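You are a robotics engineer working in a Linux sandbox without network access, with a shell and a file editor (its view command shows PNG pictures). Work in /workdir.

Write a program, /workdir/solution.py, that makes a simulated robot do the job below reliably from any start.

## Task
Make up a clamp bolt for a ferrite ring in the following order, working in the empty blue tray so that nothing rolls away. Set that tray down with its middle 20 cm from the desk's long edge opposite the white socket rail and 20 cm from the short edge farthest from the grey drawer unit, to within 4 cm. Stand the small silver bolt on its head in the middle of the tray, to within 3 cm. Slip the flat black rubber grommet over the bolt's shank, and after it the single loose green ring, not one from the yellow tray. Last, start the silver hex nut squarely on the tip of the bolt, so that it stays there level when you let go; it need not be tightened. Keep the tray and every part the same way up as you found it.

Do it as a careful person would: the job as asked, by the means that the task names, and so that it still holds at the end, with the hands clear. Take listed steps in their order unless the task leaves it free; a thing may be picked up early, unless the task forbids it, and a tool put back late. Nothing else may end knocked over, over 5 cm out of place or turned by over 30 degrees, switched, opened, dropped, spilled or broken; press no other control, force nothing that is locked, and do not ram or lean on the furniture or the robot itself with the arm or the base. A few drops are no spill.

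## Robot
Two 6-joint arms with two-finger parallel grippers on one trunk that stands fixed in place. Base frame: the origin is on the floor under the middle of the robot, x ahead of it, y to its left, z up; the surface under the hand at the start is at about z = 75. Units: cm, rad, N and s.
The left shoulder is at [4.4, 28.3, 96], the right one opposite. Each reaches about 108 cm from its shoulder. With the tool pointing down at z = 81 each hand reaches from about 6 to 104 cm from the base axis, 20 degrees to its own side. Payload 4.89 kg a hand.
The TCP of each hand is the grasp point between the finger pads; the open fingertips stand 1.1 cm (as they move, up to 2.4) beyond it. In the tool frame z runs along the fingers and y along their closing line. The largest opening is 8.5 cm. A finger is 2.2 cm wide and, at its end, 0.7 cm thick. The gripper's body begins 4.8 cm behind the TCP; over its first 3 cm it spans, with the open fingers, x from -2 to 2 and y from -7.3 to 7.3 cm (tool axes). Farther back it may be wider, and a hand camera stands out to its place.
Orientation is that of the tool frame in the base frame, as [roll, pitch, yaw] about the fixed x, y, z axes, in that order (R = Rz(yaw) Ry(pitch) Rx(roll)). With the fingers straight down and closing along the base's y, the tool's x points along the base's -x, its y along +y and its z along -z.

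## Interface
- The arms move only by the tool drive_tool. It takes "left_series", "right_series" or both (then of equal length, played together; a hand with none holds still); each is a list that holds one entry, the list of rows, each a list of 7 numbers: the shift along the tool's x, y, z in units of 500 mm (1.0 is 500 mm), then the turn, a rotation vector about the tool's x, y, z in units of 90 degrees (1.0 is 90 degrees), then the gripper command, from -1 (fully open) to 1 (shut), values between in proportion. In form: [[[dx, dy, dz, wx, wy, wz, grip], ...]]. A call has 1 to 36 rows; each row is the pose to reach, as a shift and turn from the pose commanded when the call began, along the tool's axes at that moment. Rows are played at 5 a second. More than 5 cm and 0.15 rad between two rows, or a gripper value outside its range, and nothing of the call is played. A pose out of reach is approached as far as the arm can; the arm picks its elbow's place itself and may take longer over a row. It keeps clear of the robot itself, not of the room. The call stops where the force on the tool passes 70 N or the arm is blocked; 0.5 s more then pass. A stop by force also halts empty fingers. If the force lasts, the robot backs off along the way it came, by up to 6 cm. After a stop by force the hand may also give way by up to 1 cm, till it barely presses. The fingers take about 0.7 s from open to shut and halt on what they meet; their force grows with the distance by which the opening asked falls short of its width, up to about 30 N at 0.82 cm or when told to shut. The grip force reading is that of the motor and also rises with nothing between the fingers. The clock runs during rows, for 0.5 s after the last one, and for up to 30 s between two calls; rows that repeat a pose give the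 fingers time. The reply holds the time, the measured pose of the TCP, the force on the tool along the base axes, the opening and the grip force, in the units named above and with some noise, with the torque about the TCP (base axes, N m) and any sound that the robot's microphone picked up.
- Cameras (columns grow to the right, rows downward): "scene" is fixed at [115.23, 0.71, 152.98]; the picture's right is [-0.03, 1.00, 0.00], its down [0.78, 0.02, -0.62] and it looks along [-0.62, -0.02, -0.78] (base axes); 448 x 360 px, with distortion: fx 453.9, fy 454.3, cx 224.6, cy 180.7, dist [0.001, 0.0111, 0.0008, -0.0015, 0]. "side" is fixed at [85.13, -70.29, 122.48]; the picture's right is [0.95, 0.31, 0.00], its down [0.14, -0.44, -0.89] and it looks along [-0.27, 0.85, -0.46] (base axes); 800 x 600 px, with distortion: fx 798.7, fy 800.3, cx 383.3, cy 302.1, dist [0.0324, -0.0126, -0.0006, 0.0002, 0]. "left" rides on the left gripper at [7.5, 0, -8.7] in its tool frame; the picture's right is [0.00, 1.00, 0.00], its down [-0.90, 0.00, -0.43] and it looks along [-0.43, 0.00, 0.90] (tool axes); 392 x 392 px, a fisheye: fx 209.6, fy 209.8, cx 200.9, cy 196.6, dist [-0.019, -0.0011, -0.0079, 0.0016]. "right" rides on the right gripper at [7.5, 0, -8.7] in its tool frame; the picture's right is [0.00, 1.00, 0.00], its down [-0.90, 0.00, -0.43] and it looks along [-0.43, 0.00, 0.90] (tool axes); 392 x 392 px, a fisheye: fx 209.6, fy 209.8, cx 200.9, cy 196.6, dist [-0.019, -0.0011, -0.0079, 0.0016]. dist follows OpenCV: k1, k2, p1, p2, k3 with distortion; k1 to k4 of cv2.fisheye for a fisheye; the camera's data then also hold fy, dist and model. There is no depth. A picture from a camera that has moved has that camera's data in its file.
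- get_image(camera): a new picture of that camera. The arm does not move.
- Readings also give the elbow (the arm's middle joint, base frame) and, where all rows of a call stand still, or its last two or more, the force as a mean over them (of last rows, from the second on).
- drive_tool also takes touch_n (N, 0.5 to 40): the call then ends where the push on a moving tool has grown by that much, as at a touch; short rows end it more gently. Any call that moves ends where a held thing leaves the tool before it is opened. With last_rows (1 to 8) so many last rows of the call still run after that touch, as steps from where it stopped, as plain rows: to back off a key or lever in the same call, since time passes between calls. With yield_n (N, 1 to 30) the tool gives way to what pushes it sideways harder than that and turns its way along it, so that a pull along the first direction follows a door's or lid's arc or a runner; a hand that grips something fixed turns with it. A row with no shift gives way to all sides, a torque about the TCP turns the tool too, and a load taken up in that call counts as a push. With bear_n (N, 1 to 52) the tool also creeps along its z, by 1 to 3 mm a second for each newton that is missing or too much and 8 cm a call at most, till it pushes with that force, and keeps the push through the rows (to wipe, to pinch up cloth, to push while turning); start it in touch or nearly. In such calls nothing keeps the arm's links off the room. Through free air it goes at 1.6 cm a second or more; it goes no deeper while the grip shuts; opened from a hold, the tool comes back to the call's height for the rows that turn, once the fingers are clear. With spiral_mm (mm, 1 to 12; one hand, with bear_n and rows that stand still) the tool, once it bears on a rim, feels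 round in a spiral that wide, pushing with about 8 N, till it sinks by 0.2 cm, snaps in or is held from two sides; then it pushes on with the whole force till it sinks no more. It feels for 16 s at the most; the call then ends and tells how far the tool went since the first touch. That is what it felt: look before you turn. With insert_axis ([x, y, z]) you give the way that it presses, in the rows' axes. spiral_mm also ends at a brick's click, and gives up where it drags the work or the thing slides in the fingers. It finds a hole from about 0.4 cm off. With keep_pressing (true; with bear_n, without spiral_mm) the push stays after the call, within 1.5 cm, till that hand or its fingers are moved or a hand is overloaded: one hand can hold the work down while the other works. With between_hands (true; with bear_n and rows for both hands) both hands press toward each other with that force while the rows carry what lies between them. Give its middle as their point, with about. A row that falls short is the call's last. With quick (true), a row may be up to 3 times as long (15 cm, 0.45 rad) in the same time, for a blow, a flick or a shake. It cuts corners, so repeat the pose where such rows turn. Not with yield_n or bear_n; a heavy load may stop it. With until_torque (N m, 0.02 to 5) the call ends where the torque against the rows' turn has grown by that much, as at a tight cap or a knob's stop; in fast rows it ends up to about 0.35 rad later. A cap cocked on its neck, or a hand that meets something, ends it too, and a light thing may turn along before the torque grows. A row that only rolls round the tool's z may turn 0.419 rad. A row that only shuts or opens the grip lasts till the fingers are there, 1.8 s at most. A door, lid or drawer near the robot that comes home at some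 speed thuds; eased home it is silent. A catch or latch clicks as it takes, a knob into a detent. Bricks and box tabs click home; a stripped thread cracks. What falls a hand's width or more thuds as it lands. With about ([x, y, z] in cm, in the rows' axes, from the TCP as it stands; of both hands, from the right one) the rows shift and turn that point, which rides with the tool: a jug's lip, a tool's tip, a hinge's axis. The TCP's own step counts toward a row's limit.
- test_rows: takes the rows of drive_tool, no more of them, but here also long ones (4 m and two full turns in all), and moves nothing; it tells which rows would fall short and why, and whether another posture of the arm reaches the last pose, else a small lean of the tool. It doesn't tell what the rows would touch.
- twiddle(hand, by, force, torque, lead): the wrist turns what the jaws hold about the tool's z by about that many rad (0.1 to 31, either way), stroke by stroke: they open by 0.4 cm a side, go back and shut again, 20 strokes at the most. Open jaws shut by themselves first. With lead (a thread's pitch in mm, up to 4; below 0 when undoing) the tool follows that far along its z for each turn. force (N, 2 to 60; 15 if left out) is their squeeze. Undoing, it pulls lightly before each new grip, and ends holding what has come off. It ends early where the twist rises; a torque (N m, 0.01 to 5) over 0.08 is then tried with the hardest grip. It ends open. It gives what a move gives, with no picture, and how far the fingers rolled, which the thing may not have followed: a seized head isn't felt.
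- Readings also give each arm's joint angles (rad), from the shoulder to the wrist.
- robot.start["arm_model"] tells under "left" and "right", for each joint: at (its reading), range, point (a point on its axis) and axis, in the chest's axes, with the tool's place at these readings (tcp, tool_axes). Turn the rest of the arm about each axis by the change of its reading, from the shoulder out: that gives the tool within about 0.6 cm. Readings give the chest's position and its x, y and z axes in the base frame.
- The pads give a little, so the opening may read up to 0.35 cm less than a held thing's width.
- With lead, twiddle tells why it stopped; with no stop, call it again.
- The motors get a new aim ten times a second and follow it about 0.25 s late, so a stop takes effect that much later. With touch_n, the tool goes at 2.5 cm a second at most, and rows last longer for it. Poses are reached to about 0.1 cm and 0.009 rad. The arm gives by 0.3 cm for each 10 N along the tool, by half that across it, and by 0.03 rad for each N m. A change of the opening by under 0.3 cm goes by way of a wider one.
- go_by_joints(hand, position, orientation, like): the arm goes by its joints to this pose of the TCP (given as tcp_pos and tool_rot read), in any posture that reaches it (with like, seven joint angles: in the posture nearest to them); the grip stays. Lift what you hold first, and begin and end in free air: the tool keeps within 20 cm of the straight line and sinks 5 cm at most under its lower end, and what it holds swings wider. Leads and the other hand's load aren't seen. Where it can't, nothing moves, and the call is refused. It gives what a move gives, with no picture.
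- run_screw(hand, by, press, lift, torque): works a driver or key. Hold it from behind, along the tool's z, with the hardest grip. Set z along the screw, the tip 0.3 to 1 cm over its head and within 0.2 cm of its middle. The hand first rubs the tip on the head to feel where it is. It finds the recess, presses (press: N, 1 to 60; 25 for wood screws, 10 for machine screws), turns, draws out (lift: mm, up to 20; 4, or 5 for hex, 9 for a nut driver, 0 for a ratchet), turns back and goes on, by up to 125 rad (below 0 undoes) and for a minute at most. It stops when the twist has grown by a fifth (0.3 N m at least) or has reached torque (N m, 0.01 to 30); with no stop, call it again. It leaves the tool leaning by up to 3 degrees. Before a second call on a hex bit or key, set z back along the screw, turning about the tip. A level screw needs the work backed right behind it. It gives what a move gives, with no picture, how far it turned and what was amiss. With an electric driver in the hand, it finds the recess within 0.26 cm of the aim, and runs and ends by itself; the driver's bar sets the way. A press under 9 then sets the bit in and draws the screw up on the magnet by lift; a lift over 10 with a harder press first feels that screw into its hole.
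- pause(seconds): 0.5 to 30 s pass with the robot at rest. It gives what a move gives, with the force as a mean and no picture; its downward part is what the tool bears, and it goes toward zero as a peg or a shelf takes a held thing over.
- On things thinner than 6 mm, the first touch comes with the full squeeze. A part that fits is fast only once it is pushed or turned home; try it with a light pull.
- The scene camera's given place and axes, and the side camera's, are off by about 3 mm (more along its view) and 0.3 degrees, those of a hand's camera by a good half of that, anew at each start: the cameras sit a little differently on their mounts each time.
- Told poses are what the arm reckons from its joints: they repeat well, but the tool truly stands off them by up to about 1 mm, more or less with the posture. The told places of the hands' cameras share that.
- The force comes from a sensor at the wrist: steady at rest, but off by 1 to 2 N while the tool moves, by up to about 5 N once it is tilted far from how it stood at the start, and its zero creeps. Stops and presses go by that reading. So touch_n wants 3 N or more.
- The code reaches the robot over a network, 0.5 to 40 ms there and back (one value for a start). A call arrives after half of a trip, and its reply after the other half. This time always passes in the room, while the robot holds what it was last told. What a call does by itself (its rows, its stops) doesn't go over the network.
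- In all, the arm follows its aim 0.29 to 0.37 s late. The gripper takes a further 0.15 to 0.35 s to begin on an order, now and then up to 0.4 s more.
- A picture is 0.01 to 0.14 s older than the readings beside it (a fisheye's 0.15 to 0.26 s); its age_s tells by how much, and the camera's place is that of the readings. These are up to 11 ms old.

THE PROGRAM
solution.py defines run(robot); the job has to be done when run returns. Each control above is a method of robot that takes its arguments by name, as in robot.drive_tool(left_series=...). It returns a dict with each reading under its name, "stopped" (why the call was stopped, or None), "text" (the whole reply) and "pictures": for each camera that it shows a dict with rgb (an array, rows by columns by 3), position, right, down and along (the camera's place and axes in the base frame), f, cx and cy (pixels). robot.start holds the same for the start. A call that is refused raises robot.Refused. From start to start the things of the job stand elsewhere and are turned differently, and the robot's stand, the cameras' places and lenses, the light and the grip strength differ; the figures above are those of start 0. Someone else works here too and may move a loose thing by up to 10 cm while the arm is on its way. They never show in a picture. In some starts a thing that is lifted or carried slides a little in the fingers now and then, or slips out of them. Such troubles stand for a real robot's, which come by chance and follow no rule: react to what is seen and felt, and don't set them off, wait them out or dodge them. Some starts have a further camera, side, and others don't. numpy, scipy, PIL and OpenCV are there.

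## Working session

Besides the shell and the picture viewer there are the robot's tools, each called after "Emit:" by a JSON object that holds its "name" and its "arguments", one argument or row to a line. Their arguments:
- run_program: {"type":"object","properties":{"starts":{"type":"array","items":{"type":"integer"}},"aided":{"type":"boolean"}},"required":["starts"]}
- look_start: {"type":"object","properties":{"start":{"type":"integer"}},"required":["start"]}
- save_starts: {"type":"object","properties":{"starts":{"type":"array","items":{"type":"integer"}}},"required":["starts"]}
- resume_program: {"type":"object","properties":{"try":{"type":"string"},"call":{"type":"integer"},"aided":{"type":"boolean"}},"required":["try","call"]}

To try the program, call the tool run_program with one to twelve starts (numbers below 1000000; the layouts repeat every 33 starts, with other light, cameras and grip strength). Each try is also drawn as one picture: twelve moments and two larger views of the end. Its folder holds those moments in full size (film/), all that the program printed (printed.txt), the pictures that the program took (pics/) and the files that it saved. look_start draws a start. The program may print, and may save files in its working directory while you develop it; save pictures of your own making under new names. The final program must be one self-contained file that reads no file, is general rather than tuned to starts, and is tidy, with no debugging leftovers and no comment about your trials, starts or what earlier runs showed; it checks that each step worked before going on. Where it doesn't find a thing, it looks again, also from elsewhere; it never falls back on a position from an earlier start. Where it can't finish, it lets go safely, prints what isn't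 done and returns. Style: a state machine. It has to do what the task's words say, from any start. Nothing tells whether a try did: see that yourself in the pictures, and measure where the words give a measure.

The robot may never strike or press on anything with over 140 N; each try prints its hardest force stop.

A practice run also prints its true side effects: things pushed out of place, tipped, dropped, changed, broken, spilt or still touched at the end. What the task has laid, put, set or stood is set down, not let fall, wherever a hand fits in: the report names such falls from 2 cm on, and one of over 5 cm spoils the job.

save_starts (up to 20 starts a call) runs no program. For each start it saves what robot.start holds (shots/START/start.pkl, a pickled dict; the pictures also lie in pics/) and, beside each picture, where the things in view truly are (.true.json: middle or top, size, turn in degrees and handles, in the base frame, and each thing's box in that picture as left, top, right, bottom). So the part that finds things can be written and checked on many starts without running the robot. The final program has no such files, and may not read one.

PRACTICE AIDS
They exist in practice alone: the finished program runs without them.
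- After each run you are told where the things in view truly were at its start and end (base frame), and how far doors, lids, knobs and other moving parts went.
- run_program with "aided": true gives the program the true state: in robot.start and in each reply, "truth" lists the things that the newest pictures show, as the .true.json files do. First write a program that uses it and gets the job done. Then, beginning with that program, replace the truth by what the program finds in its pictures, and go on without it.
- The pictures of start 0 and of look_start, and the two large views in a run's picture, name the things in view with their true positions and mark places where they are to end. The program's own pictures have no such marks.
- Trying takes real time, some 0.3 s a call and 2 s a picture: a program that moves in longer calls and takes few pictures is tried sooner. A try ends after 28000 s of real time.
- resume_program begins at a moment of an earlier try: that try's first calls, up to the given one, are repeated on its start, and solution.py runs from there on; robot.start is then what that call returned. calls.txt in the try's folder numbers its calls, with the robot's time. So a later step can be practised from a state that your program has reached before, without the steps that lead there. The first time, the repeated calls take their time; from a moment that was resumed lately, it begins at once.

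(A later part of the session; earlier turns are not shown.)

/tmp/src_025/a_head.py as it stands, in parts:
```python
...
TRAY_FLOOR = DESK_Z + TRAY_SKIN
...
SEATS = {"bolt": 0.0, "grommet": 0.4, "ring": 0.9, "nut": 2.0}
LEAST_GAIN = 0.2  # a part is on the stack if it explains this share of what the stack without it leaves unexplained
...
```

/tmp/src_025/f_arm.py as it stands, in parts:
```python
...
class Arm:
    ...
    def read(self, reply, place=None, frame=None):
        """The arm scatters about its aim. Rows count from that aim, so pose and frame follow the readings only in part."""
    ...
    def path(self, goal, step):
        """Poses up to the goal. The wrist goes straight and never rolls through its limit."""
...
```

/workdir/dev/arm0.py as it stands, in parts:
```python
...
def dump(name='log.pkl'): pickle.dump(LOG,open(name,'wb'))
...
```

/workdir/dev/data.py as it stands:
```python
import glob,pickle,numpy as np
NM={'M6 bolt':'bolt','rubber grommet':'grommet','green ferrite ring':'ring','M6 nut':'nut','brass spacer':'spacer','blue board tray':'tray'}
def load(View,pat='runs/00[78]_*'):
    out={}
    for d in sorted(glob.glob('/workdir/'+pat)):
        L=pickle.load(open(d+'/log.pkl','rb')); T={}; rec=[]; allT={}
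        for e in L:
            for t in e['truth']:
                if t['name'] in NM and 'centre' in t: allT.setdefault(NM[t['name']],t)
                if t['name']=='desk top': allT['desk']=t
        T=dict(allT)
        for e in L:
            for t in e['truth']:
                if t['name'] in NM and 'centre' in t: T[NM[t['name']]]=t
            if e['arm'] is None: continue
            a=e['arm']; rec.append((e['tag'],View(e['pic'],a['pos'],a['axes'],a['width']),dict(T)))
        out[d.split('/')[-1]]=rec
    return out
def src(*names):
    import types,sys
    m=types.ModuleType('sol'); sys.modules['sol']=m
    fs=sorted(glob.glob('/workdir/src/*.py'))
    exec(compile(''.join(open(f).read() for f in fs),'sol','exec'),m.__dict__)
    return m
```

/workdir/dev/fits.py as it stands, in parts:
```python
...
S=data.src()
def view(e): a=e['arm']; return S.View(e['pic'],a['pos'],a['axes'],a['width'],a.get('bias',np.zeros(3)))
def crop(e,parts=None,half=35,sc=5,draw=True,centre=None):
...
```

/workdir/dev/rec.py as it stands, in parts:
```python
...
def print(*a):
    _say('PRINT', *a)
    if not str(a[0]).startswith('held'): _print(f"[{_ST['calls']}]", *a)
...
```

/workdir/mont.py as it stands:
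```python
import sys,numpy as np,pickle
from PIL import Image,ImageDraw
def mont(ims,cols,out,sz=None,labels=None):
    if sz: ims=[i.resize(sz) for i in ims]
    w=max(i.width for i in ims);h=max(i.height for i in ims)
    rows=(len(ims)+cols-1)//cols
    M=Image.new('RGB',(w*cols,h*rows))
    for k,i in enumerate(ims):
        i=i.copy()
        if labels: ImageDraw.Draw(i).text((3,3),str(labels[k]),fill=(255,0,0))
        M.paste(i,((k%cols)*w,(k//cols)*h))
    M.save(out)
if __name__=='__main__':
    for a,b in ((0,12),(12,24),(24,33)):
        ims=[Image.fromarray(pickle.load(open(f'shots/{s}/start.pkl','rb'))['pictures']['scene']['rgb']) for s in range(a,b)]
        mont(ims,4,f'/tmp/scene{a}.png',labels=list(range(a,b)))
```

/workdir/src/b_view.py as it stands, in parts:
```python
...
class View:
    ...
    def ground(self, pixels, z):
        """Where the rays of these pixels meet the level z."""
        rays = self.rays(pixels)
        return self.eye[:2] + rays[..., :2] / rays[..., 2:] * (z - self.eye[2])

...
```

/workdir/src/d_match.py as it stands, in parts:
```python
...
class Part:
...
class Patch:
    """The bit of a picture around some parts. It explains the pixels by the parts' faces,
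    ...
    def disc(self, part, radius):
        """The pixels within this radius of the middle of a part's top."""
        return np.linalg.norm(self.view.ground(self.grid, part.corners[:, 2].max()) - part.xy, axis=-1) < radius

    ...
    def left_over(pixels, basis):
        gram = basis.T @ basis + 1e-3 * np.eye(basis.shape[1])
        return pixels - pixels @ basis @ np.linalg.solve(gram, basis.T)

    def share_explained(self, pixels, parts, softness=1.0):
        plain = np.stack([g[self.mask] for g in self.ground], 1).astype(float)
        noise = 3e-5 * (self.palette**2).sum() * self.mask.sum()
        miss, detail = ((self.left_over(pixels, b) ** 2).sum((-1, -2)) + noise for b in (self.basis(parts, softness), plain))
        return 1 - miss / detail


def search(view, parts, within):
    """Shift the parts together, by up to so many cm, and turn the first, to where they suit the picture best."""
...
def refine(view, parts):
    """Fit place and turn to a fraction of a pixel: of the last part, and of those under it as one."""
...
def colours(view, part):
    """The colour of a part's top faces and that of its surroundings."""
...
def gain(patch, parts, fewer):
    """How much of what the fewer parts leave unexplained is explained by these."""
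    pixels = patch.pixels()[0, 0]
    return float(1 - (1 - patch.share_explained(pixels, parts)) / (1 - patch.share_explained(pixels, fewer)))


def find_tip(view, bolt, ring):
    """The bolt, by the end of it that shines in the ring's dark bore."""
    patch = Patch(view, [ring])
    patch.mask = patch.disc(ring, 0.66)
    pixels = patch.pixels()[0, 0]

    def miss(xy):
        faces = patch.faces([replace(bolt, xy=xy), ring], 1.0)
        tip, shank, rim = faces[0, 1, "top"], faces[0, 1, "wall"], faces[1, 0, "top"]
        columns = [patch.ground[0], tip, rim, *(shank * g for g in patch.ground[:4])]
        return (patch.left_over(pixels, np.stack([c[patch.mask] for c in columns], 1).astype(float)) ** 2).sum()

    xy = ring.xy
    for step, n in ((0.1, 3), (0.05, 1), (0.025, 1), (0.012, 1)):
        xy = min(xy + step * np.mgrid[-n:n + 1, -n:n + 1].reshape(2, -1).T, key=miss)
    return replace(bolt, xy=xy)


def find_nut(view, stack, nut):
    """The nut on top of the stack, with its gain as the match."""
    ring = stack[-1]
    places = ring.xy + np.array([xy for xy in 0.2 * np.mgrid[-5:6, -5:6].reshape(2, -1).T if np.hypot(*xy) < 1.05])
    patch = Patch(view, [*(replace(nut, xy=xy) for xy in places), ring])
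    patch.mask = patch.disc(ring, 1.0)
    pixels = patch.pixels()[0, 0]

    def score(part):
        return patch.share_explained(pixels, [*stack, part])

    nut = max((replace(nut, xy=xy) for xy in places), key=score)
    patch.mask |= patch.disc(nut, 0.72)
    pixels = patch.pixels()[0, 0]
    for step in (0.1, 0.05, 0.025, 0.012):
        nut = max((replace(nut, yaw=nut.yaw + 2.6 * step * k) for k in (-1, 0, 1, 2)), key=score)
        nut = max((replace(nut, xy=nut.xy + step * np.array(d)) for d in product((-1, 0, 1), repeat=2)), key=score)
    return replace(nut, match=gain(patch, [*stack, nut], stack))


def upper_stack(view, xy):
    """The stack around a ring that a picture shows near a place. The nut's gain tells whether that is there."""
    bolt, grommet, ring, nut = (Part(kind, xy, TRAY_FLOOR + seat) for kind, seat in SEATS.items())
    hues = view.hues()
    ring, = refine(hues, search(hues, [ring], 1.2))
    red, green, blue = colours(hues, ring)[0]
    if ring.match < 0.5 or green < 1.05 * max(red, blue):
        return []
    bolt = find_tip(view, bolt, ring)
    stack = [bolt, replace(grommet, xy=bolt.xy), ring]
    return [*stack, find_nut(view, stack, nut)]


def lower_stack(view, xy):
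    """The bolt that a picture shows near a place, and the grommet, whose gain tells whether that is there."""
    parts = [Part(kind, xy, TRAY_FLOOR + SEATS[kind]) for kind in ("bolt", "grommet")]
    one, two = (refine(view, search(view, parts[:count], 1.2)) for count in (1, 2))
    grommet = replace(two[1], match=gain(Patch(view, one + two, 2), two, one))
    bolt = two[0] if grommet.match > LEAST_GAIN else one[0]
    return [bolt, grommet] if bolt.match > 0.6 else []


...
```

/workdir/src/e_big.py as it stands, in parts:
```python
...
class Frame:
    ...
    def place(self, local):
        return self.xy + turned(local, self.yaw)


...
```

```bash
cd /workdir; t(){ cut -c1-200 runs/025_start$1/trace.txt | grep -v '  #.*\(locate\|opposite\)' | awk -v a=$2 -v b=$3 '{n=substr($1,2)+0; if(n>=a&&n<=b)print}'; echo; }; t 9 200 400 | grep -v 'close True\|locate'; t 6 260 290 | grep 'read_stack\|gain';  cat > /tmp/a.py <<'E'
import sys; sys.path.insert(0,'/workdir/dev')
from fits import *
ims=[];lab=[]
for run,idx in (('025_start6',(48,49)),('024_start0',(33,34)),('025_start9',(57,58,63,64))):
    L=pickle.load(open(f'runs/{run}/log.pkl','rb'))
    for i in idx:
        e=L[i]; b=np.array(e['T']['bolt']['centre'][:2]); p=S.upper_stack(view(e),b)
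        ims+=[crop(e,p[2:],30,4,False),crop(e,p[2:],30,4,True)]; lab+=[f'{run} {i} {p and round(p[-1].match,2)}']*2
mont(ims,4,'/tmp/v.png',labels=lab)
E
python /tmp/a.py
```

```text
[205 518s] read_stack b[-0.01  0.03]m0.93 g[ 0.06 -0.  ]m0.58 par [-0.05 -0.03] axis [58.69 -7.43] bias [-0.05 -0.22  0.  ]
[205 518s] inspect () -> ADD_RING b(58.7,-7.4,76.2) g(58.8,-7.5,75.9) n(61.4,-24.0,75.2) r(54.7,-8.0,75.7) t(58.7,-7.3,76.1)
[211 530s]   #51 centre_bolt/pick/measure bolt(58.79,-7.31) grommet(58.77,-7.41) m0.95
[213 539s] lower right -0.01 at [58.78 -7.29 77.61] F[-0.1, 0.2, 0.6] h1.05 t-0.00
[220 570s] pick bolt right h1.05 t0.00 al0.0 turns2 -> [58.77 -7.3 ] b(58.8,-7.3,76.3) g(58.9,-7.4,75.9) n(61.4,-24.0,75.2) r(54.7,-8.0,75.7) t(58.7,-7.3,76.1)
[225 579s]   #52 mount/pick/measure ring(54.68,-8.06) m0.89
[227 588s] lower right 0.01 at [54.66 -8.05 77.52] F[-0.1, 0.6, 1.2] h0.53 t-0.00
[230 597s] pick ring right h0.52 t0.00 al0.0 turns1 -> [54.69 -8.07] b(58.9,-7.3,76.2) g(58.9,-7.4,75.9) n(61.4,-24.0,75.2) r(54.8,-8.0,75.7) t(58.7,-7.3,76.1)
[236 612s] lower right -0.01 at [58.77 -7.33 78.78] F[-0.2, 0.4, 0.8] h0.34 t-0.00
[238 616s] mount ('ring',) -> INSPECT b(58.9,-7.3,76.2) g(58.9,-7.4,75.9) n(61.4,-24.0,75.2) r(58.9,-7.3,76.6) t(58.7,-7.3,76.1)
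[245 629s]   nut gain -0.06 [0.56 1.17]
[245 629s]   nut gain -0.03 [-0.92  0.45]
[245 629s] read_stack b[ 0.09 -0.02]m0.00 g[ 0.09 -0.02]m0.00 r[ 0.11 -0.02]m0.74 par [-0.11 -0.01] axis [58.77 -7.3 ] bias [-0.06 -0.21  0.  ]
[245 629s] inspect () -> START_NUT b(58.9,-7.3,76.2) g(58.9,-7.4,75.9) n(61.4,-24.0,75.2) r(58.9,-7.3,76.6) t(58.7,-7.3,76.1)
[259 667s]   #61 mount/pick/measure nut(61.43,-23.95) m0.96
[261 676s] lower right -0.04 at [ 61.48 -23.93  77.38] F[-0.1, 0.2, 0.5] h0.43 t-0.00
[272 711s] pick nut right h0.43 t0.00 al0.0 turns3 -> [ 61.42 -23.98] b(58.9,-7.3,76.2) g(58.9,-7.4,75.9) n(61.5,-24.0,75.3) r(58.9,-7.3,76.6) t(58.7,-7.3,76.1)
[276 722s] lower right 0.0 at [58.82 -7.29 79.72] F[-0.2, 0.6, 0.8] h0.35 t-0.00
[278 726s] mount ('nut',) -> INSPECT b(58.9,-7.3,76.2) g(58.9,-7.4,75.9) n(58.9,-7.3,77.5) r(58.9,-7.3,76.6) t(58.7,-7.3,76.1)
[285 739s]   nut gain 0.8 [ 0.34 -0.06]
[285 739s]   nut gain 0.73 [ 0.1  -0.02]
[285 739s] read_stack b[ 0.18 -0.01]m0.00 g[ 0.18 -0.01]m0.00 r[ 0.14 -0.01]m0.70 n[ 0.22 -0.04]m0.73 par [-0.15  0.04] axis [58.79 -7.3 ] bias [-0.09 -0.2   0.  ]
[285 739s] inspect () -> TAKE_OFF_NUT b(58.9,-7.3,76.2) g(58.9,-7.4,75.9) n(58.9,-7.3,77.5) r(58.9,-7.3,76.6) t(58.7,-7.3,76.1)
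[289 752s] lower right None at [59.02 -7.35 79.71] F[-0.5, 0.3, 0.2] h2.68 t-0.00
[293 771s] lower right -0.03 at [54.45 -8.19 77.68] F[-0.3, 0.5, 0.9] h0.53 t0.00
[295 775s] take_off_nut () -> INSPECT b(58.9,-7.3,76.2) g(58.9,-7.4,75.9) n(54.7,-8.1,75.5) r(58.9,-7.3,76.6) t(58.7,-7.3,76.1)
[303 789s]   nut gain -0.06 [0.48 1.19]
[303 789s]   nut gain 0.02 [-0.83  0.46]
[303 789s] read_stack b[0.08 0.01]m0.00 g[0.08 0.01]m0.00 r[ 0.11 -0.01]m0.76 par [ 0.03 -0.02] axis [58.79 -7.3 ] bias [-0.12 -0.19  0.  ]
[303 789s] inspect () -> START_NUT b(58.9,-7.3,76.2) g(58.9,-7.4,75.9) n(54.7,-8.1,75.5) r(58.9,-7.3,76.6) t(58.7,-7.3,76.1)
[311 808s]   #70 mount/pick/measure nut(54.66,-7.99) m0.88
[313 817s] lower right 0.0 at [54.7  -7.98 77.62] F[0.0, 0.3, 0.7] h-0.56 t0.00
[324 853s] pick nut right h5.73 t0.00 al0.0 turns3 -> [54.62 -8.01] b(58.9,-7.3,76.2) g(58.9,-7.4,75.9) n(54.7,-8.0,75.5,T1) r(58.9,-7.3,76.6) t(58.7,-7.3,76.1)
[328 862s] lower right -0.02 at [58.91 -7.28 79.75] F[0.1, 0.5, 1.0] h0.35 t-0.00
[330 867s] mount ('nut',) -> INSPECT b(58.9,-7.3,76.2) g(58.9,-7.3,75.9) n(58.9,-7.3,77.5) r(58.9,-7.3,76.6) t(58.7,-7.3,76.1)
[337 880s]   nut gain 0.76 [ 0.31 -0.02]
[337 880s]   nut gain 0.75 [0.17 0.02]
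[337 880s] read_stack b[ 0.07 -0.02]m0.00 g[ 0.07 -0.02]m0.00 r[0.14 0.  ]m0.71 n[0.24 0.  ]m0.75 par [-0.07  0.01] axis [58.81 -7.3 ] bias [-0.12 -0.19  0.  ]
[337 880s] inspect () -> TAKE_OFF_NUT b(58.9,-7.3,76.2) g(58.9,-7.3,75.9) n(58.9,-7.3,77.5) r(58.9,-7.3,76.6) t(58.7,-7.3,76.1)
[341 896s] lower right None at [59.08 -7.34 79.68] F[-0.2, 0.6, 0.0] h0.49 t0.00
[345 912s] lower right 0.0 at [54.48 -8.21 77.68] F[0.3, 0.5, 0.8] h0.35 t-0.00
[347 916s] take_off_nut () -> INSPECT b(58.9,-7.3,76.2) g(58.9,-7.3,75.9) n(54.4,-8.3,75.5) r(58.9,-7.3,76.6) t(58.7,-7.3,76.1)
[355 931s]   nut gain -0.02 [0.83 0.97]
[355 931s]   nut gain -0.06 [-0.84  0.51]
[355 931s] read_stack b[0.11 0.01]m0.00 g[0.11 0.01]m0.00 r[ 0.12 -0.  ]m0.76 par [ 0.05 -0.01] axis [58.81 -7.3 ] bias [-0.13 -0.19  0.  ]
[355 931s] inspect () -> START_NUT b(58.9,-7.3,76.2) g(58.9,-7.3,75.9) n(54.4,-8.3,75.5) r(58.9,-7.3,76.6) t(58.7,-7.3,76.1)
[363 948s]   #79 mount/pick/measure nut(54.41,-8.26) m0.93
[365 957s] lower right 0.01 at [54.43 -8.19 77.63] F[0.2, 0.8, 0.3] h1.39 t-0.00
[376 992s] pick nut right h1.39 t0.00 al0.0 turns3 -> [54.45 -8.21] b(58.9,-7.3,76.2) g(58.9,-7.3,75.9) n(54.5,-8.2,75.5,T1) r(58.9,-7.3,76.6) t(58.7,-7.3,76.1)
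[382 1004s] lower right 0.01 at [58.84 -7.29 79.77] F[-0.1, 0.3, 0.9] h0.35 t0.00
[384 1008s] mount ('nut',) -> INSPECT b(58.9,-7.3,76.2) g(58.9,-7.3,75.9) n(58.9,-7.3,77.5) r(58.9,-7.3,76.6) t(58.7,-7.3,76.1)
[391 1021s]   nut gain 0.84 [0.08 0.02]
[391 1021s]   nut gain 0.74 [0.11 0.01]
[391 1021s] read_stack b[ 0.19 -0.05]m0.00 g[ 0.19 -0.05]m0.00 r[0.09 0.03]m0.69 n[0.09 0.02]m0.74 par [-0.07  0.01] axis [58.83 -7.3 ] bias [-0.12 -0.19  0.  ]
[391 1021s] inspect () -> DONE b(58.9,-7.3,76.2) g(58.9,-7.3,75.9) n(58.9,-7.3,77.5) r(58.9,-7.3,76.6) t(58.7,-7.3,76.1)

[280 742s]   nut gain -0.01 [-0.98  0.36]
[280 742s]   nut gain 0.32 [ 0.76 -0.36]
[280 742s] read_stack b[ 0.   -0.07]m0.00 g[ 0.   -0.07]m0.00 r[ 0.14 -0.11]m0.65 par [ 0.32 -0.1 ] axis [66.48 -3.65] bias [-0.1  -0.05  0.  ]
```

View /tmp/v.png

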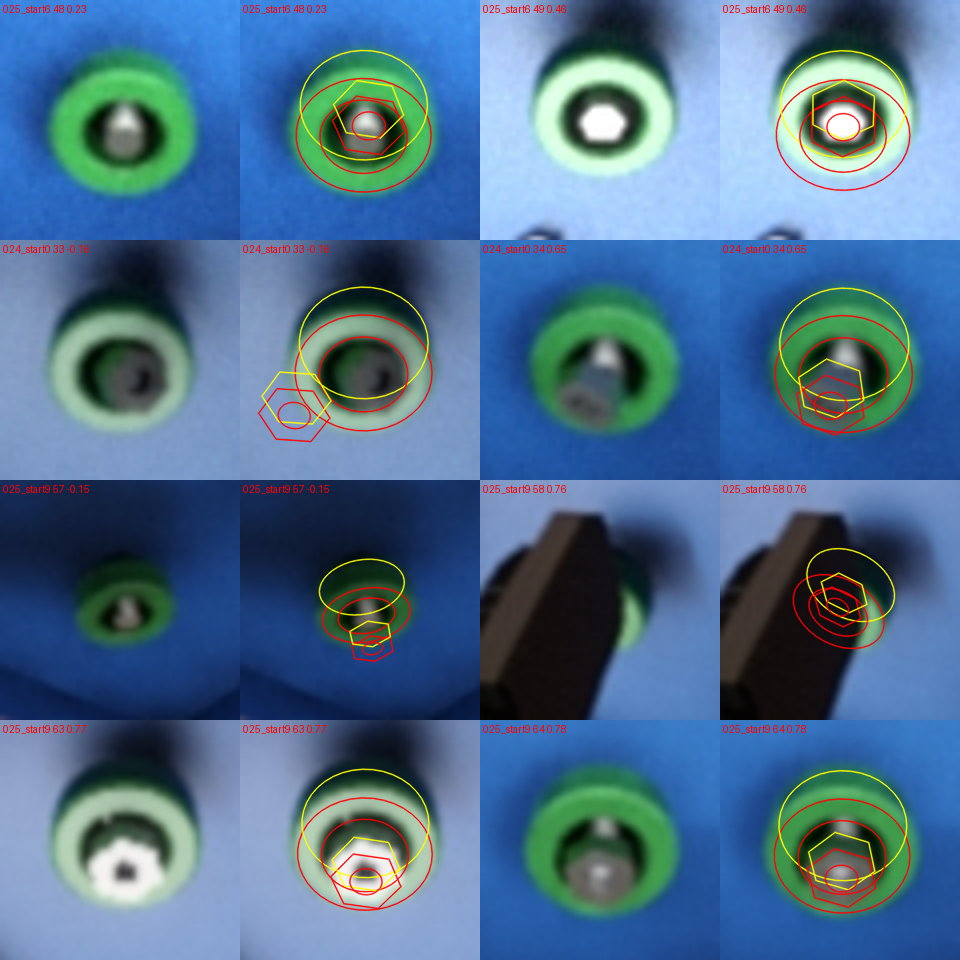

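```bash
cd /workdir; python - <<'E'
s=open('src/d_match.py').read()
a=s.index('def find_nut'); b=s.index('def lower_stack')
s=s[:a]+'''def find_nut(view, stack, nut):
    """The stack with a nut wherever on top of it one suits best."""
    ring = stack[-1]
    places = ring.xy + np.array([xy for xy in 0.2 * np.mgrid[-5:6, -5:6].reshape(2, -1).T if np.hypot(*xy) < 1.05])
    patch = Patch(view, [ring])
    patch.mask = patch.disc(ring, 1.0)
    pixels = patch.pixels()[0, 0]

    def score(part):
        return patch.share_explained(pixels, [*stack, part])

    nut = max((replace(nut, xy=xy) for xy in places), key=score)
    nut = max((replace(nut, yaw=yaw) for yaw in np.arange(4) * np.pi / 12), key=score)
    return refine(view, [*stack, nut])


def upper_stack(view, xy):
    """The stack around a ring that a picture shows near a place. The nut's gain tells whether that is there."""
    bolt, grommet, ring, nut = (Part(kind, xy, TRAY_FLOOR + seat) for kind, seat in SEATS.items())
    hues = view.hues()
    ring, = search(hues, [ring], 1.2)
    red, green, blue = colours(hues, ring)[0]
    if ring.match < 0.5 or green < 1.03 * max(red, blue):
        return []
    three = refine(view, [replace(bolt, xy=ring.xy), replace(grommet, xy=ring.xy), ring])
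    three[0] = find_tip(view, bolt, three[2])
    four = find_nut(view, [replace(p, xy=three[2].xy) for p in three], nut)
    patch = Patch(view, four)
    patch.mask = patch.disc(four[2], 1.0) | patch.disc(four[3], 0.7)
    nut = replace(four[3], match=gain(patch, four, three))
    return [*(four[:3] if nut.match > LEAST_GAIN else three), nut]


'''+s[b:]
open('src/d_match.py','w').write(s)
E
cat > dev/stacktest2.py <<'E'
import sys,time; sys.path.insert(0,'/workdir/dev')
from fits import *
D=pickle.load(open('dev/stack.pkl','rb'))
rng=np.random.default_rng(0); k=0; out=[]
P=[(e,f) for e,f in zip(D,D[1:]) if e['n']>2 and f['run']==e['run'] and f['i']==e['i']+1 and e['arm']['axes'][:,0]@f['arm']['axes'][:,0]<-.9]
for e,f in P[int(sys.argv[1])::2]:
    T=e['T']; b=np.array(T['bolt']['centre'][:2]); t=time.time(); xy=b+rng.normal(0,.1,2)
    st=[[dict(vars(p)) for p in S.upper_stack(view(x),xy)] for x in (e,f)]
    out.append((e['run'],e['i'],e['n'],T,st,time.time()-t))
pickle.dump(out,open(f'/tmp/s{sys.argv[1]}.pkl','wb'))
E
cat > dev/stacktest3.py <<'E'
import pickle,numpy as np
R=sorted(sum((pickle.load(open(f'/tmp/s{i}.pkl','rb')) for i in (0,1)),[]),key=lambda r:r[:2])
tip={}; G=[]; E=[]
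for run,i,n,T,st,t in R:
    if not all(st): print('NONE',run,i); continue
    m=lambda k:(st[0][k]['xy']+st[1][k]['xy'])/2; d=lambda k:st[1][k]['xy']-st[0][k]['xy']; g=[round(s[3]['match'],2) for s in st]
    b=np.array(T['bolt']['centre'][:2])
    if n==3: tip[run]=m(0); G.append(sorted(g)); E.append([*(m(0)-b),*d(0),*(m(2)-T['ring']['centre'][:2]),*d(2)])
    else: print(run,i,'T%d'%T['nut']['tilt'],g,'nut-tip %.2f'%np.hypot(*(m(3)-tip.get(run,b))),'err',(m(3)-T['nut']['centre'][:2]).round(2),'par',d(3).round(2),'ringerr',(m(2)-T['ring']['centre'][:2]).round(2),d(2).round(2),'%.1fs'%t)
print('no nut',sorted(G,key=sum)[-6:]); print('tip err, par, ring err, par: rms',np.sqrt((np.array(E)**2).mean(0)).round(3),'max',np.abs(E).max(0).round(2))
E
export OMP_NUM_THREADS=1; python dev/stacktest2.py 0 & python dev/stacktest2.py 1; wait; python dev/stacktest3.py
```

```text
015_start12 31 T48 [0.3, 0.27] nut-tip 0.15 err [ 0.12 -0.01] par [ 0.01 -0.8 ] ringerr [0.02 0.09] [-0.18 -0.36] 8.0s
016_start0 24 T0 [0.8, 0.9] nut-tip 0.05 err [ 0.06 -0.07] par [ 0.01 -0.15] ringerr [-0.03 -0.06] [-0.05  0.06] 6.7s
016_start12 48 T18 [0.66, 0.91] nut-tip 0.30 err [ 0.11 -0.01] par [ 0.12 -0.08] ringerr [0.06 0.06] [-0.01  0.04] 6.5s
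016_start30 28 T0 [0.97, 0.89] nut-tip 0.07 err [0.1  0.07] par [-0.05  0.08] ringerr [ 0.05 -0.06] [ 0.02 -0.07] 8.0s
016_start4 32 T0 [0.89, 0.83] nut-tip 0.10 err [0.02 0.1 ] par [-0.05  0.29] ringerr [-0.01  0.13] [ 0.05 -0.08] 9.7s
018_start1 45 T0 [0.74, 0.84] nut-tip 0.03 err [0.03 0.02] par [ 0.02 -0.07] ringerr [-0.07  0.08] [ 0.01 -0.02] 7.1s
018_start2 55 T0 [0.92, 0.92] nut-tip 0.02 err [ 0.07 -0.09] par [ 0.06 -0.02] ringerr [ 0.07 -0.06] [ 0.05 -0.03] 5.4s
018_start5 95 T0 [0.87, 0.95] nut-tip 0.01 err [ 0.04 -0.09] par [-0.02 -0.09] ringerr [ 0.08 -0.07] [-0.02 -0.11] 6.8s
018_start7 52 T0 [0.56, 0.93] nut-tip 0.18 err [-0.02  0.14] par [ 0.08 -0.18] ringerr [0. 0.] [-0.01  0.06] 6.2s
018_start8 201 T0 [0.94, 0.88] nut-tip 0.08 err [ 0.07 -0.06] par [ 0.01 -0.21] ringerr [0.06 0.01] [ 0.   -0.02] 8.1s
023_start1 57 T0 [0.89, 0.78] nut-tip 0.01 err [0.03 0.08] par [-0.07 -0.02] ringerr [-0.05  0.04] [-0.05 -0.  ] 7.3s
023_start1 59 T0 [0.73, 0.86] nut-tip 0.01 err [0.05 0.07] par [ 0.06 -0.1 ] ringerr [-0.02  0.03] [0.04 0.02] 6.5s
024_start0 24 T0 [0.88, 0.71] nut-tip 0.13 err [-0.   -0.02] par [-0.33  0.09] ringerr [-0.03 -0.02] [-0.01 -0.03] 6.0s
024_start0 33 T28 [0.41, 0.64] nut-tip 0.27 err [ 0.02 -0.09] par [ 0.12 -0.16] ringerr [ 0.03 -0.04] [ 0.09 -0.07] 6.6s
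024_start0 42 T15 [0.86, 0.76] nut-tip 0.24 err [-0.03  0.01] par [-0.11  0.02] ringerr [-0.01 -0.07] [0.06 0.01] 7.7s
024_start0 51 T12 [0.87, 0.7] nut-tip 0.30 err [-0.02 -0.06] par [ 0.08 -0.04] ringerr [-0.03 -0.05] [0.08 0.02] 7.1s
024_start0 60 T10 [0.87, 0.59] nut-tip 0.46 err [ 0.   -0.09] par [-0.02  0.01] ringerr [ 0.   -0.05] [ 0.05 -0.02] 7.4s
024_start0 69 T9 [0.78, 0.52] nut-tip 0.71 err [-0.09 -0.01] par [-0.14 -0.  ] ringerr [ 0.03 -0.02] [-0.01 -0.03] 6.5s
024_start0 78 T0 [0.91, 0.83] nut-tip 0.10 err [ 0.08 -0.1 ] par [-0.24  0.09] ringerr [0.04 0.01] [ 0.01 -0.  ] 6.6s
024_start4 46 T0 [0.96, 0.77] nut-tip 0.10 err [-0.05  0.07] par [-0.   -0.07] ringerr [-0.02  0.09] [ 0.04 -0.02] 6.1s
024_start4 55 T0 [0.92, 0.69] nut-tip 0.23 err [-0.07  0.15] par [-0.16  0.08] ringerr [0.01 0.11] [0.05 0.  ] 6.9s
024_start4 64 T14 [0.89, 0.83] nut-tip 0.38 err [-0.08  0.16] par [-0.11  0.02] ringerr [0.01 0.13] [ 0.11 -0.04] 7.3s
024_start4 73 T12 [0.86, 0.67] nut-tip 0.36 err [-0.02 -0.05] par [-0.22 -0.01] ringerr [0.05 0.1 ] [ 0.08 -0.01] 7.1s
024_start4 82 T10 [0.87, 0.7] nut-tip 0.38 err [0.01 0.05] par [0.06 0.02] ringerr [0.01 0.08] [ 0.07 -0.01] 6.4s
024_start4 91 T9 [0.76, 0.87] nut-tip 0.64 err [0.   0.08] par [-0.02  0.  ] ringerr [-0.    0.08] [0.05 0.  ] 6.8s
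024_start4 100 T0 [0.85, 0.76] nut-tip 0.04 err [0.1  0.09] par [-0.16  0.09] ringerr [-0.02  0.1 ] [0.05 0.02] 6.3s
025_start3 64 T0 [0.93, 0.72] nut-tip 0.03 err [0.02 0.01] par [-0.08 -0.04] ringerr [ 0.01 -0.09] [-0.02 -0.06] 5.3s
025_start5 57 T0 [0.81, 0.86] nut-tip 0.06 err [-0.01 -0.11] par [-0.1  0. ] ringerr [ 0.07 -0.12] [ 0.06 -0.05] 6.1s
025_start6 53 T0 [0.81, 0.79] nut-tip 0.27 err [ 0.07 -0.03] par [ 0.07 -0.06] ringerr [ 0.11 -0.11] [ 0.12 -0.05] 5.2s
025_start7 63 T0 [0.93, 0.79] nut-tip 0.07 err [ 0.03 -0.  ] par [-0.05 -0.04] ringerr [-0.03 -0.01] [-0.03 -0.01] 4.2s
025_start8 52 T0 [0.93, 0.93] nut-tip 0.03 err [0.03 0.04] par [-0.04 -0.02] ringerr [-0.01  0.06] [ 0.01 -0.03] 5.4s
025_start9 63 T0 [0.87, 0.73] nut-tip 0.05 err [0.01 0.  ] par [-0.02 -0.04] ringerr [-0.05  0.02] [-0.05 -0.01] 4.6s
025_start9 72 T0 [0.86, 0.76] nut-tip 0.17 err [ 0.15 -0.01] par [-0.1   0.02] ringerr [-0.04  0.04] [ 0.05 -0.02] 4.9s
025_start9 81 T0 [0.87, 0.75] nut-tip 0.02 err [0.03 0.02] par [ 0.01 -0.02] ringerr [-0.05  0.06] [ 0.02 -0.03] 4.9s
no nut [[-0.1, -0.01], [-0.07, 0.07], [-0.05, 0.11], [-0.13, 0.23], [-0.21, 0.33], [0.24, 0.55]]
tip err, par, ring err, par: rms [0.068 0.068 0.11  0.081 0.067 0.073 0.107 0.091] max [0.33 0.12 0.49 0.39 0.33 0.18 0.49 0.4 ]
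```

```bash
cd /workdir; python - <<'E'
s=open('src/d_match.py').read()
a=s.index('def find_tip'); b=s.index('def lower_stack')
s=s[:a]+'''def polish(part, score, steps):
    """Shift and turn a part by ever smaller steps to where it scores best."""
    for step in steps:
        part = max((replace(part, xy=part.xy + step * np.array(d)) for d in product((0, -1, 1), repeat=2)), key=score)
        if part.kind == "nut":
            part = max((replace(part, yaw=part.yaw + 2.6 * step * k) for k in (0, -1, 1, 2)), key=score)
    return part


def find_ring(view, ring, nut):
    """The ring near this place, or None. It is sought by its hue, and fitted by its outer edges."""
    hues = view.hues()
    ring, = search(hues, [ring], 1.2)
    red, green, blue = colours(hues, ring)[0]
    if ring.match < 0.5 or green < 1.03 * max(red, blue):
        return None
    patch = Patch(view, [ring], 6)
    for steps in ((0.2, 0.1), (0.1, 0.05, 0.025)):
        patch.mask = patch.disc(ring, 1.6) & ~patch.disc(ring, 0.85) & ~patch.disc(replace(nut, xy=ring.xy), 0.75)
        ring = polish(ring, lambda part: patch.share_explained(patch.pixels()[0, 0], [part]), steps)
    return ring


def find_tip(view, bolt, ring):
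    """The bolt, by the end of it that shines in the ring's dark bore."""
    patch = Patch(view, [ring])
    patch.mask = patch.disc(ring, 0.66)
    pixels = patch.pixels()[0, 0]

    def score(part):
        faces = patch.faces([part, ring], 1.0)
        tip, shank, rim = faces[0, 1, "top"], faces[0, 1, "wall"], faces[1, 0, "top"]
        columns = [patch.ground[0], tip, rim, *(shank * g for g in patch.ground[:4])]
        return -(patch.left_over(pixels, np.stack([c[patch.mask] for c in columns], 1).astype(float)) ** 2).sum()

    bolt = max((replace(bolt, xy=ring.xy + 0.1 * np.array(d)) for d in product(range(-3, 4), repeat=2)), key=score)
    return polish(bolt, score, (0.05, 0.025, 0.012))


def find_nut(view, stack, nut):
    """The nut wherever on top of the stack it suits best, with its gain as the match."""
    ring = stack[-1]
    nuts = [replace(nut, xy=ring.xy + 0.2 * np.array(d)) for d in product(range(-5, 6), repeat=2) if np.hypot(*d) < 5.2]
    patch = Patch(view, [*nuts, ring])

    def score(part):
        return patch.share_explained(patch.pixels()[0, 0], [*stack, part])

    patch.mask = patch.disc(ring, 1.0)
    nut = max(nuts, key=score)
    patch.mask |= patch.disc(nut, 0.72)
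    nut = polish(nut, score, (0.1, 0.05, 0.025, 0.012))
    return replace(nut, match=gain(patch, [*stack, nut], stack))


def upper_stack(view, xy):
    """The stack around a ring that a picture shows near a place. The nut's gain tells whether that is there."""
    bolt, grommet, ring, nut = (Part(kind, xy, TRAY_FLOOR + seat) for kind, seat in SEATS.items())
    ring = find_ring(view, ring, nut)
    if not ring:
        return []
    bolt = find_tip(view, bolt, ring)
    stack = [bolt, replace(grommet, xy=bolt.xy), ring]
    return [*stack, find_nut(view, stack, nut)]


'''+s[b:]
open('src/d_match.py','w').write(s)
E
export OMP_NUM_THREADS=1; python dev/stacktest2.py 0 & python dev/stacktest2.py 1; wait; python dev/stacktest3.py
```

```text
015_start12 31 T48 [0.44, 0.1] nut-tip 0.51 err [ 0.09 -0.5 ] par [ 0.25 -1.63] ringerr [0.03 0.05] [-0.1  -0.52] 4.1s
016_start0 24 T0 [0.77, 0.94] nut-tip 0.03 err [ 0.03 -0.  ] par [-0.01  0.02] ringerr [-0.01 -0.09] [-0.1  0.2] 5.7s
016_start12 48 T18 [0.72, 0.89] nut-tip 0.36 err [0.13 0.02] par [ 0.13 -0.12] ringerr [0.08 0.02] [-0.05  0.18] 5.7s
016_start30 28 T0 [0.96, 0.93] nut-tip 0.07 err [0.1  0.06] par [-0.04  0.06] ringerr [0.02 0.03] [-0.07  0.17] 5.8s
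016_start4 32 T0 [0.9, 0.96] nut-tip 0.01 err [ 0.05 -0.  ] par [-0.01  0.13] ringerr [-0.    0.11] [ 0.09 -0.13] 6.3s
018_start1 45 T0 [0.71, 0.84] nut-tip 0.03 err [0.01 0.03] par [ 0.04 -0.08] ringerr [-0.04  0.  ] [-0.07  0.15] 5.4s
018_start2 55 T0 [0.92, 0.81] nut-tip 0.13 err [0.03 0.04] par [-0.02  0.22] ringerr [ 0.1  -0.09] [ 0.09 -0.13] 5.9s
018_start5 95 T0 [0.87, 0.97] nut-tip 0.01 err [ 0.04 -0.09] par [-0.02 -0.09] ringerr [ 0.09 -0.08] [ 0.01 -0.2 ] 5.9s
018_start7 52 T0 [0.82, 0.92] nut-tip 0.09 err [0.01 0.04] par [0.03 0.02] ringerr [ 0.01 -0.01] [-0.05  0.15] 3.8s
018_start8 201 T0 [0.92, 0.93] nut-tip 0.02 err [0.06 0.01] par [-0.   -0.06] ringerr [ 0.08 -0.06] [-0.06  0.18] 3.0s
023_start1 57 T0 [0.87, 0.68] nut-tip 0.06 err [0.03 0.08] par [-0.08 -0.02] ringerr [ 0.04 -0.02] [ 0.2  -0.15] 5.1s
023_start1 59 T0 [0.65, 0.87] nut-tip 0.06 err [0.03 0.08] par [ 0.08 -0.08] ringerr [ 0.01 -0.01] [-0.    0.17] 5.7s
024_start0 24 T0 [0.92, 0.86] nut-tip 0.14 err [-0.04 -0.01] par [-0.05 -0.03] ringerr [-0.01 -0.04] [ 0.1  -0.07] 5.7s
024_start0 33 T28 [-0.06, 0.59] nut-tip 0.73 err [0.42 0.32] par [-0.82 -0.8 ] ringerr [ 0.01 -0.02] [ 0.13 -0.11] 5.9s
024_start0 42 T15 [0.88, 0.84] nut-tip 0.26 err [-0.02  0.03] par [-0.08  0.03] ringerr [-0.03 -0.06] [0.07 0.01] 5.8s
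024_start0 51 T12 [0.85, 0.81] nut-tip 0.30 err [ 0.02 -0.06] par [ 0.01 -0.03] ringerr [-0.04 -0.04] [ 0.13 -0.01] 5.7s
024_start0 60 T10 [0.77, 0.72] nut-tip 0.47 err [ 0.   -0.09] par [-0.   -0.01] ringerr [-0.03 -0.06] [ 0.07 -0.02] 5.8s
024_start0 69 T9 [0.69, 0.44] nut-tip 0.65 err [-0.04 -0.04] par [ 0.03 -0.04] ringerr [ 0.05 -0.03] [ 0.2 -0.1] 6.0s
024_start0 78 T0 [0.93, 0.81] nut-tip 0.05 err [ 0.   -0.07] par [-0.06 -0.01] ringerr [0.06 0.01] [ 0.1  -0.02] 5.9s
024_start4 46 T0 [0.95, 0.79] nut-tip 0.09 err [-0.04  0.08] par [-0.02 -0.03] ringerr [0.02 0.07] [ 0.17 -0.07] 5.5s
024_start4 55 T0 [0.9, 0.81] nut-tip 0.15 err [0.02 0.11] par [-0.01 -0.  ] ringerr [0.03 0.09] [ 0.18 -0.09] 5.5s
024_start4 64 T14 [0.87, 0.86] nut-tip 0.34 err [-0.03  0.13] par [ 0.   -0.03] ringerr [-0.04  0.16] [ 0.05 -0.01] 5.8s
024_start4 73 T12 [0.94, 0.83] nut-tip 0.32 err [-0.01 -0.01] par [-0.    0.01] ringerr [0.06 0.09] [ 0.12 -0.05] 5.6s
024_start4 82 T10 [0.81, 0.74] nut-tip 0.40 err [0.01 0.03] par [-0.    0.05] ringerr [0.04 0.06] [ 0.12 -0.02] 4.8s
024_start4 91 T9 [0.77, 0.86] nut-tip 0.62 err [-0.07  0.09] par [ 0.08 -0.01] ringerr [0.09 0.22] [-0.42  0.35] 3.2s
024_start4 100 T0 [0.95, 0.76] nut-tip 0.04 err [0.01 0.09] par [-0.04 -0.  ] ringerr [-0.01  0.09] [ 0.18 -0.03] 3.4s
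025_start3 64 T0 [0.91, 0.76] nut-tip 0.03 err [0.01 0.01] par [-0.09 -0.05] ringerr [ 0.03 -0.11] [ 0.05 -0.09] 21.6s
025_start5 57 T0 [0.81, 0.96] nut-tip 0.05 err [ 0.03 -0.12] par [ 0.   -0.04] ringerr [ 0.06 -0.11] [ 0.13 -0.05] 3.9s
025_start6 53 T0 [0.82, 0.8] nut-tip 0.02 err [ 0.06 -0.03] par [ 0.1  -0.08] ringerr [ 0.13 -0.12] [ 0.27 -0.1 ] 3.7s
025_start7 63 T0 [0.91, 0.77] nut-tip 0.08 err [0.04 0.01] par [-0.02 -0.01] ringerr [ 0.   -0.03] [ 0.1  -0.06] 3.8s
025_start8 52 T0 [0.92, 0.93] nut-tip 0.03 err [0.03 0.04] par [-0.05 -0.02] ringerr [0.02 0.04] [ 0.13 -0.07] 3.7s
025_start9 63 T0 [0.87, 0.71] nut-tip 0.04 err [-0.01  0.  ] par [-0.06 -0.04] ringerr [ 0.06 -0.03] [ 0.22 -0.12] 3.7s
025_start9 72 T0 [0.87, 0.73] nut-tip 0.08 err [0.05 0.04] par [ 0.02 -0.01] ringerr [ 0.07 -0.  ] [ 0.32 -0.14] 3.6s
025_start9 81 T0 [0.87, 0.72] nut-tip 0.03 err [0.01 0.03] par [ 0.02 -0.02] ringerr [0.05 0.02] [ 0.27 -0.12] 3.8s
no nut [[-0.18, 0.1], [-0.27, 0.23], [-0.19, 0.21], [-0.24, 0.31], [-0.21, 0.3], [-0.27, 0.4]]
tip err, par, ring err, par: rms [0.032 0.062 0.085 0.065 0.039 0.067 0.122 0.128] max [0.08 0.12 0.25 0.3  0.09 0.12 0.3  0.47]
```

```bash
cd /workdir; ls; ls src dev; wc -l src/*; cat build.sh
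```

```text
__pycache__
build.sh
dev
lst.py
mont.py
pics
runs
shots
solution.py
src
src_v018
start0
dev:
arm0.py
base.py
data.py
e1.py
e2.py
e3.py
e4.py
fit0.py
fits.py
ident.pkl
ident.py
ident2.pkl
ident2.py
ident2_0.pkl
ident2_1.pkl
ident3.py
meas.pkl
measdata.py
quick.py
rec.py
showlog.py
stack.pkl
stackdata.py
stacktest.py
stacktest2.py
stacktest3.py
tip.py
tip2.py
x1.py
x10.py
x11.py
x12.py
x13.py
x2.py
x20.py
x3.py
x4.py
x5.py

src:
a_head.py
b_view.py
c_spots.py
d_match.py
e_big.py
f_arm.py
g_job.py
  116 src/a_head.py
   81 src/b_view.py
   52 src/c_spots.py
  263 src/d_match.py
   75 src/e_big.py
  187 src/f_arm.py
  574 src/g_job.py
 1348 total
#!/bin/sh
cd /workdir
if [ "$1" = final ]; then cat src/*.py > solution.py; else cat src/*.py dev/rec.py $2 > solution.py; fi
python -m py_compile solution.py && wc -l solution.py
```

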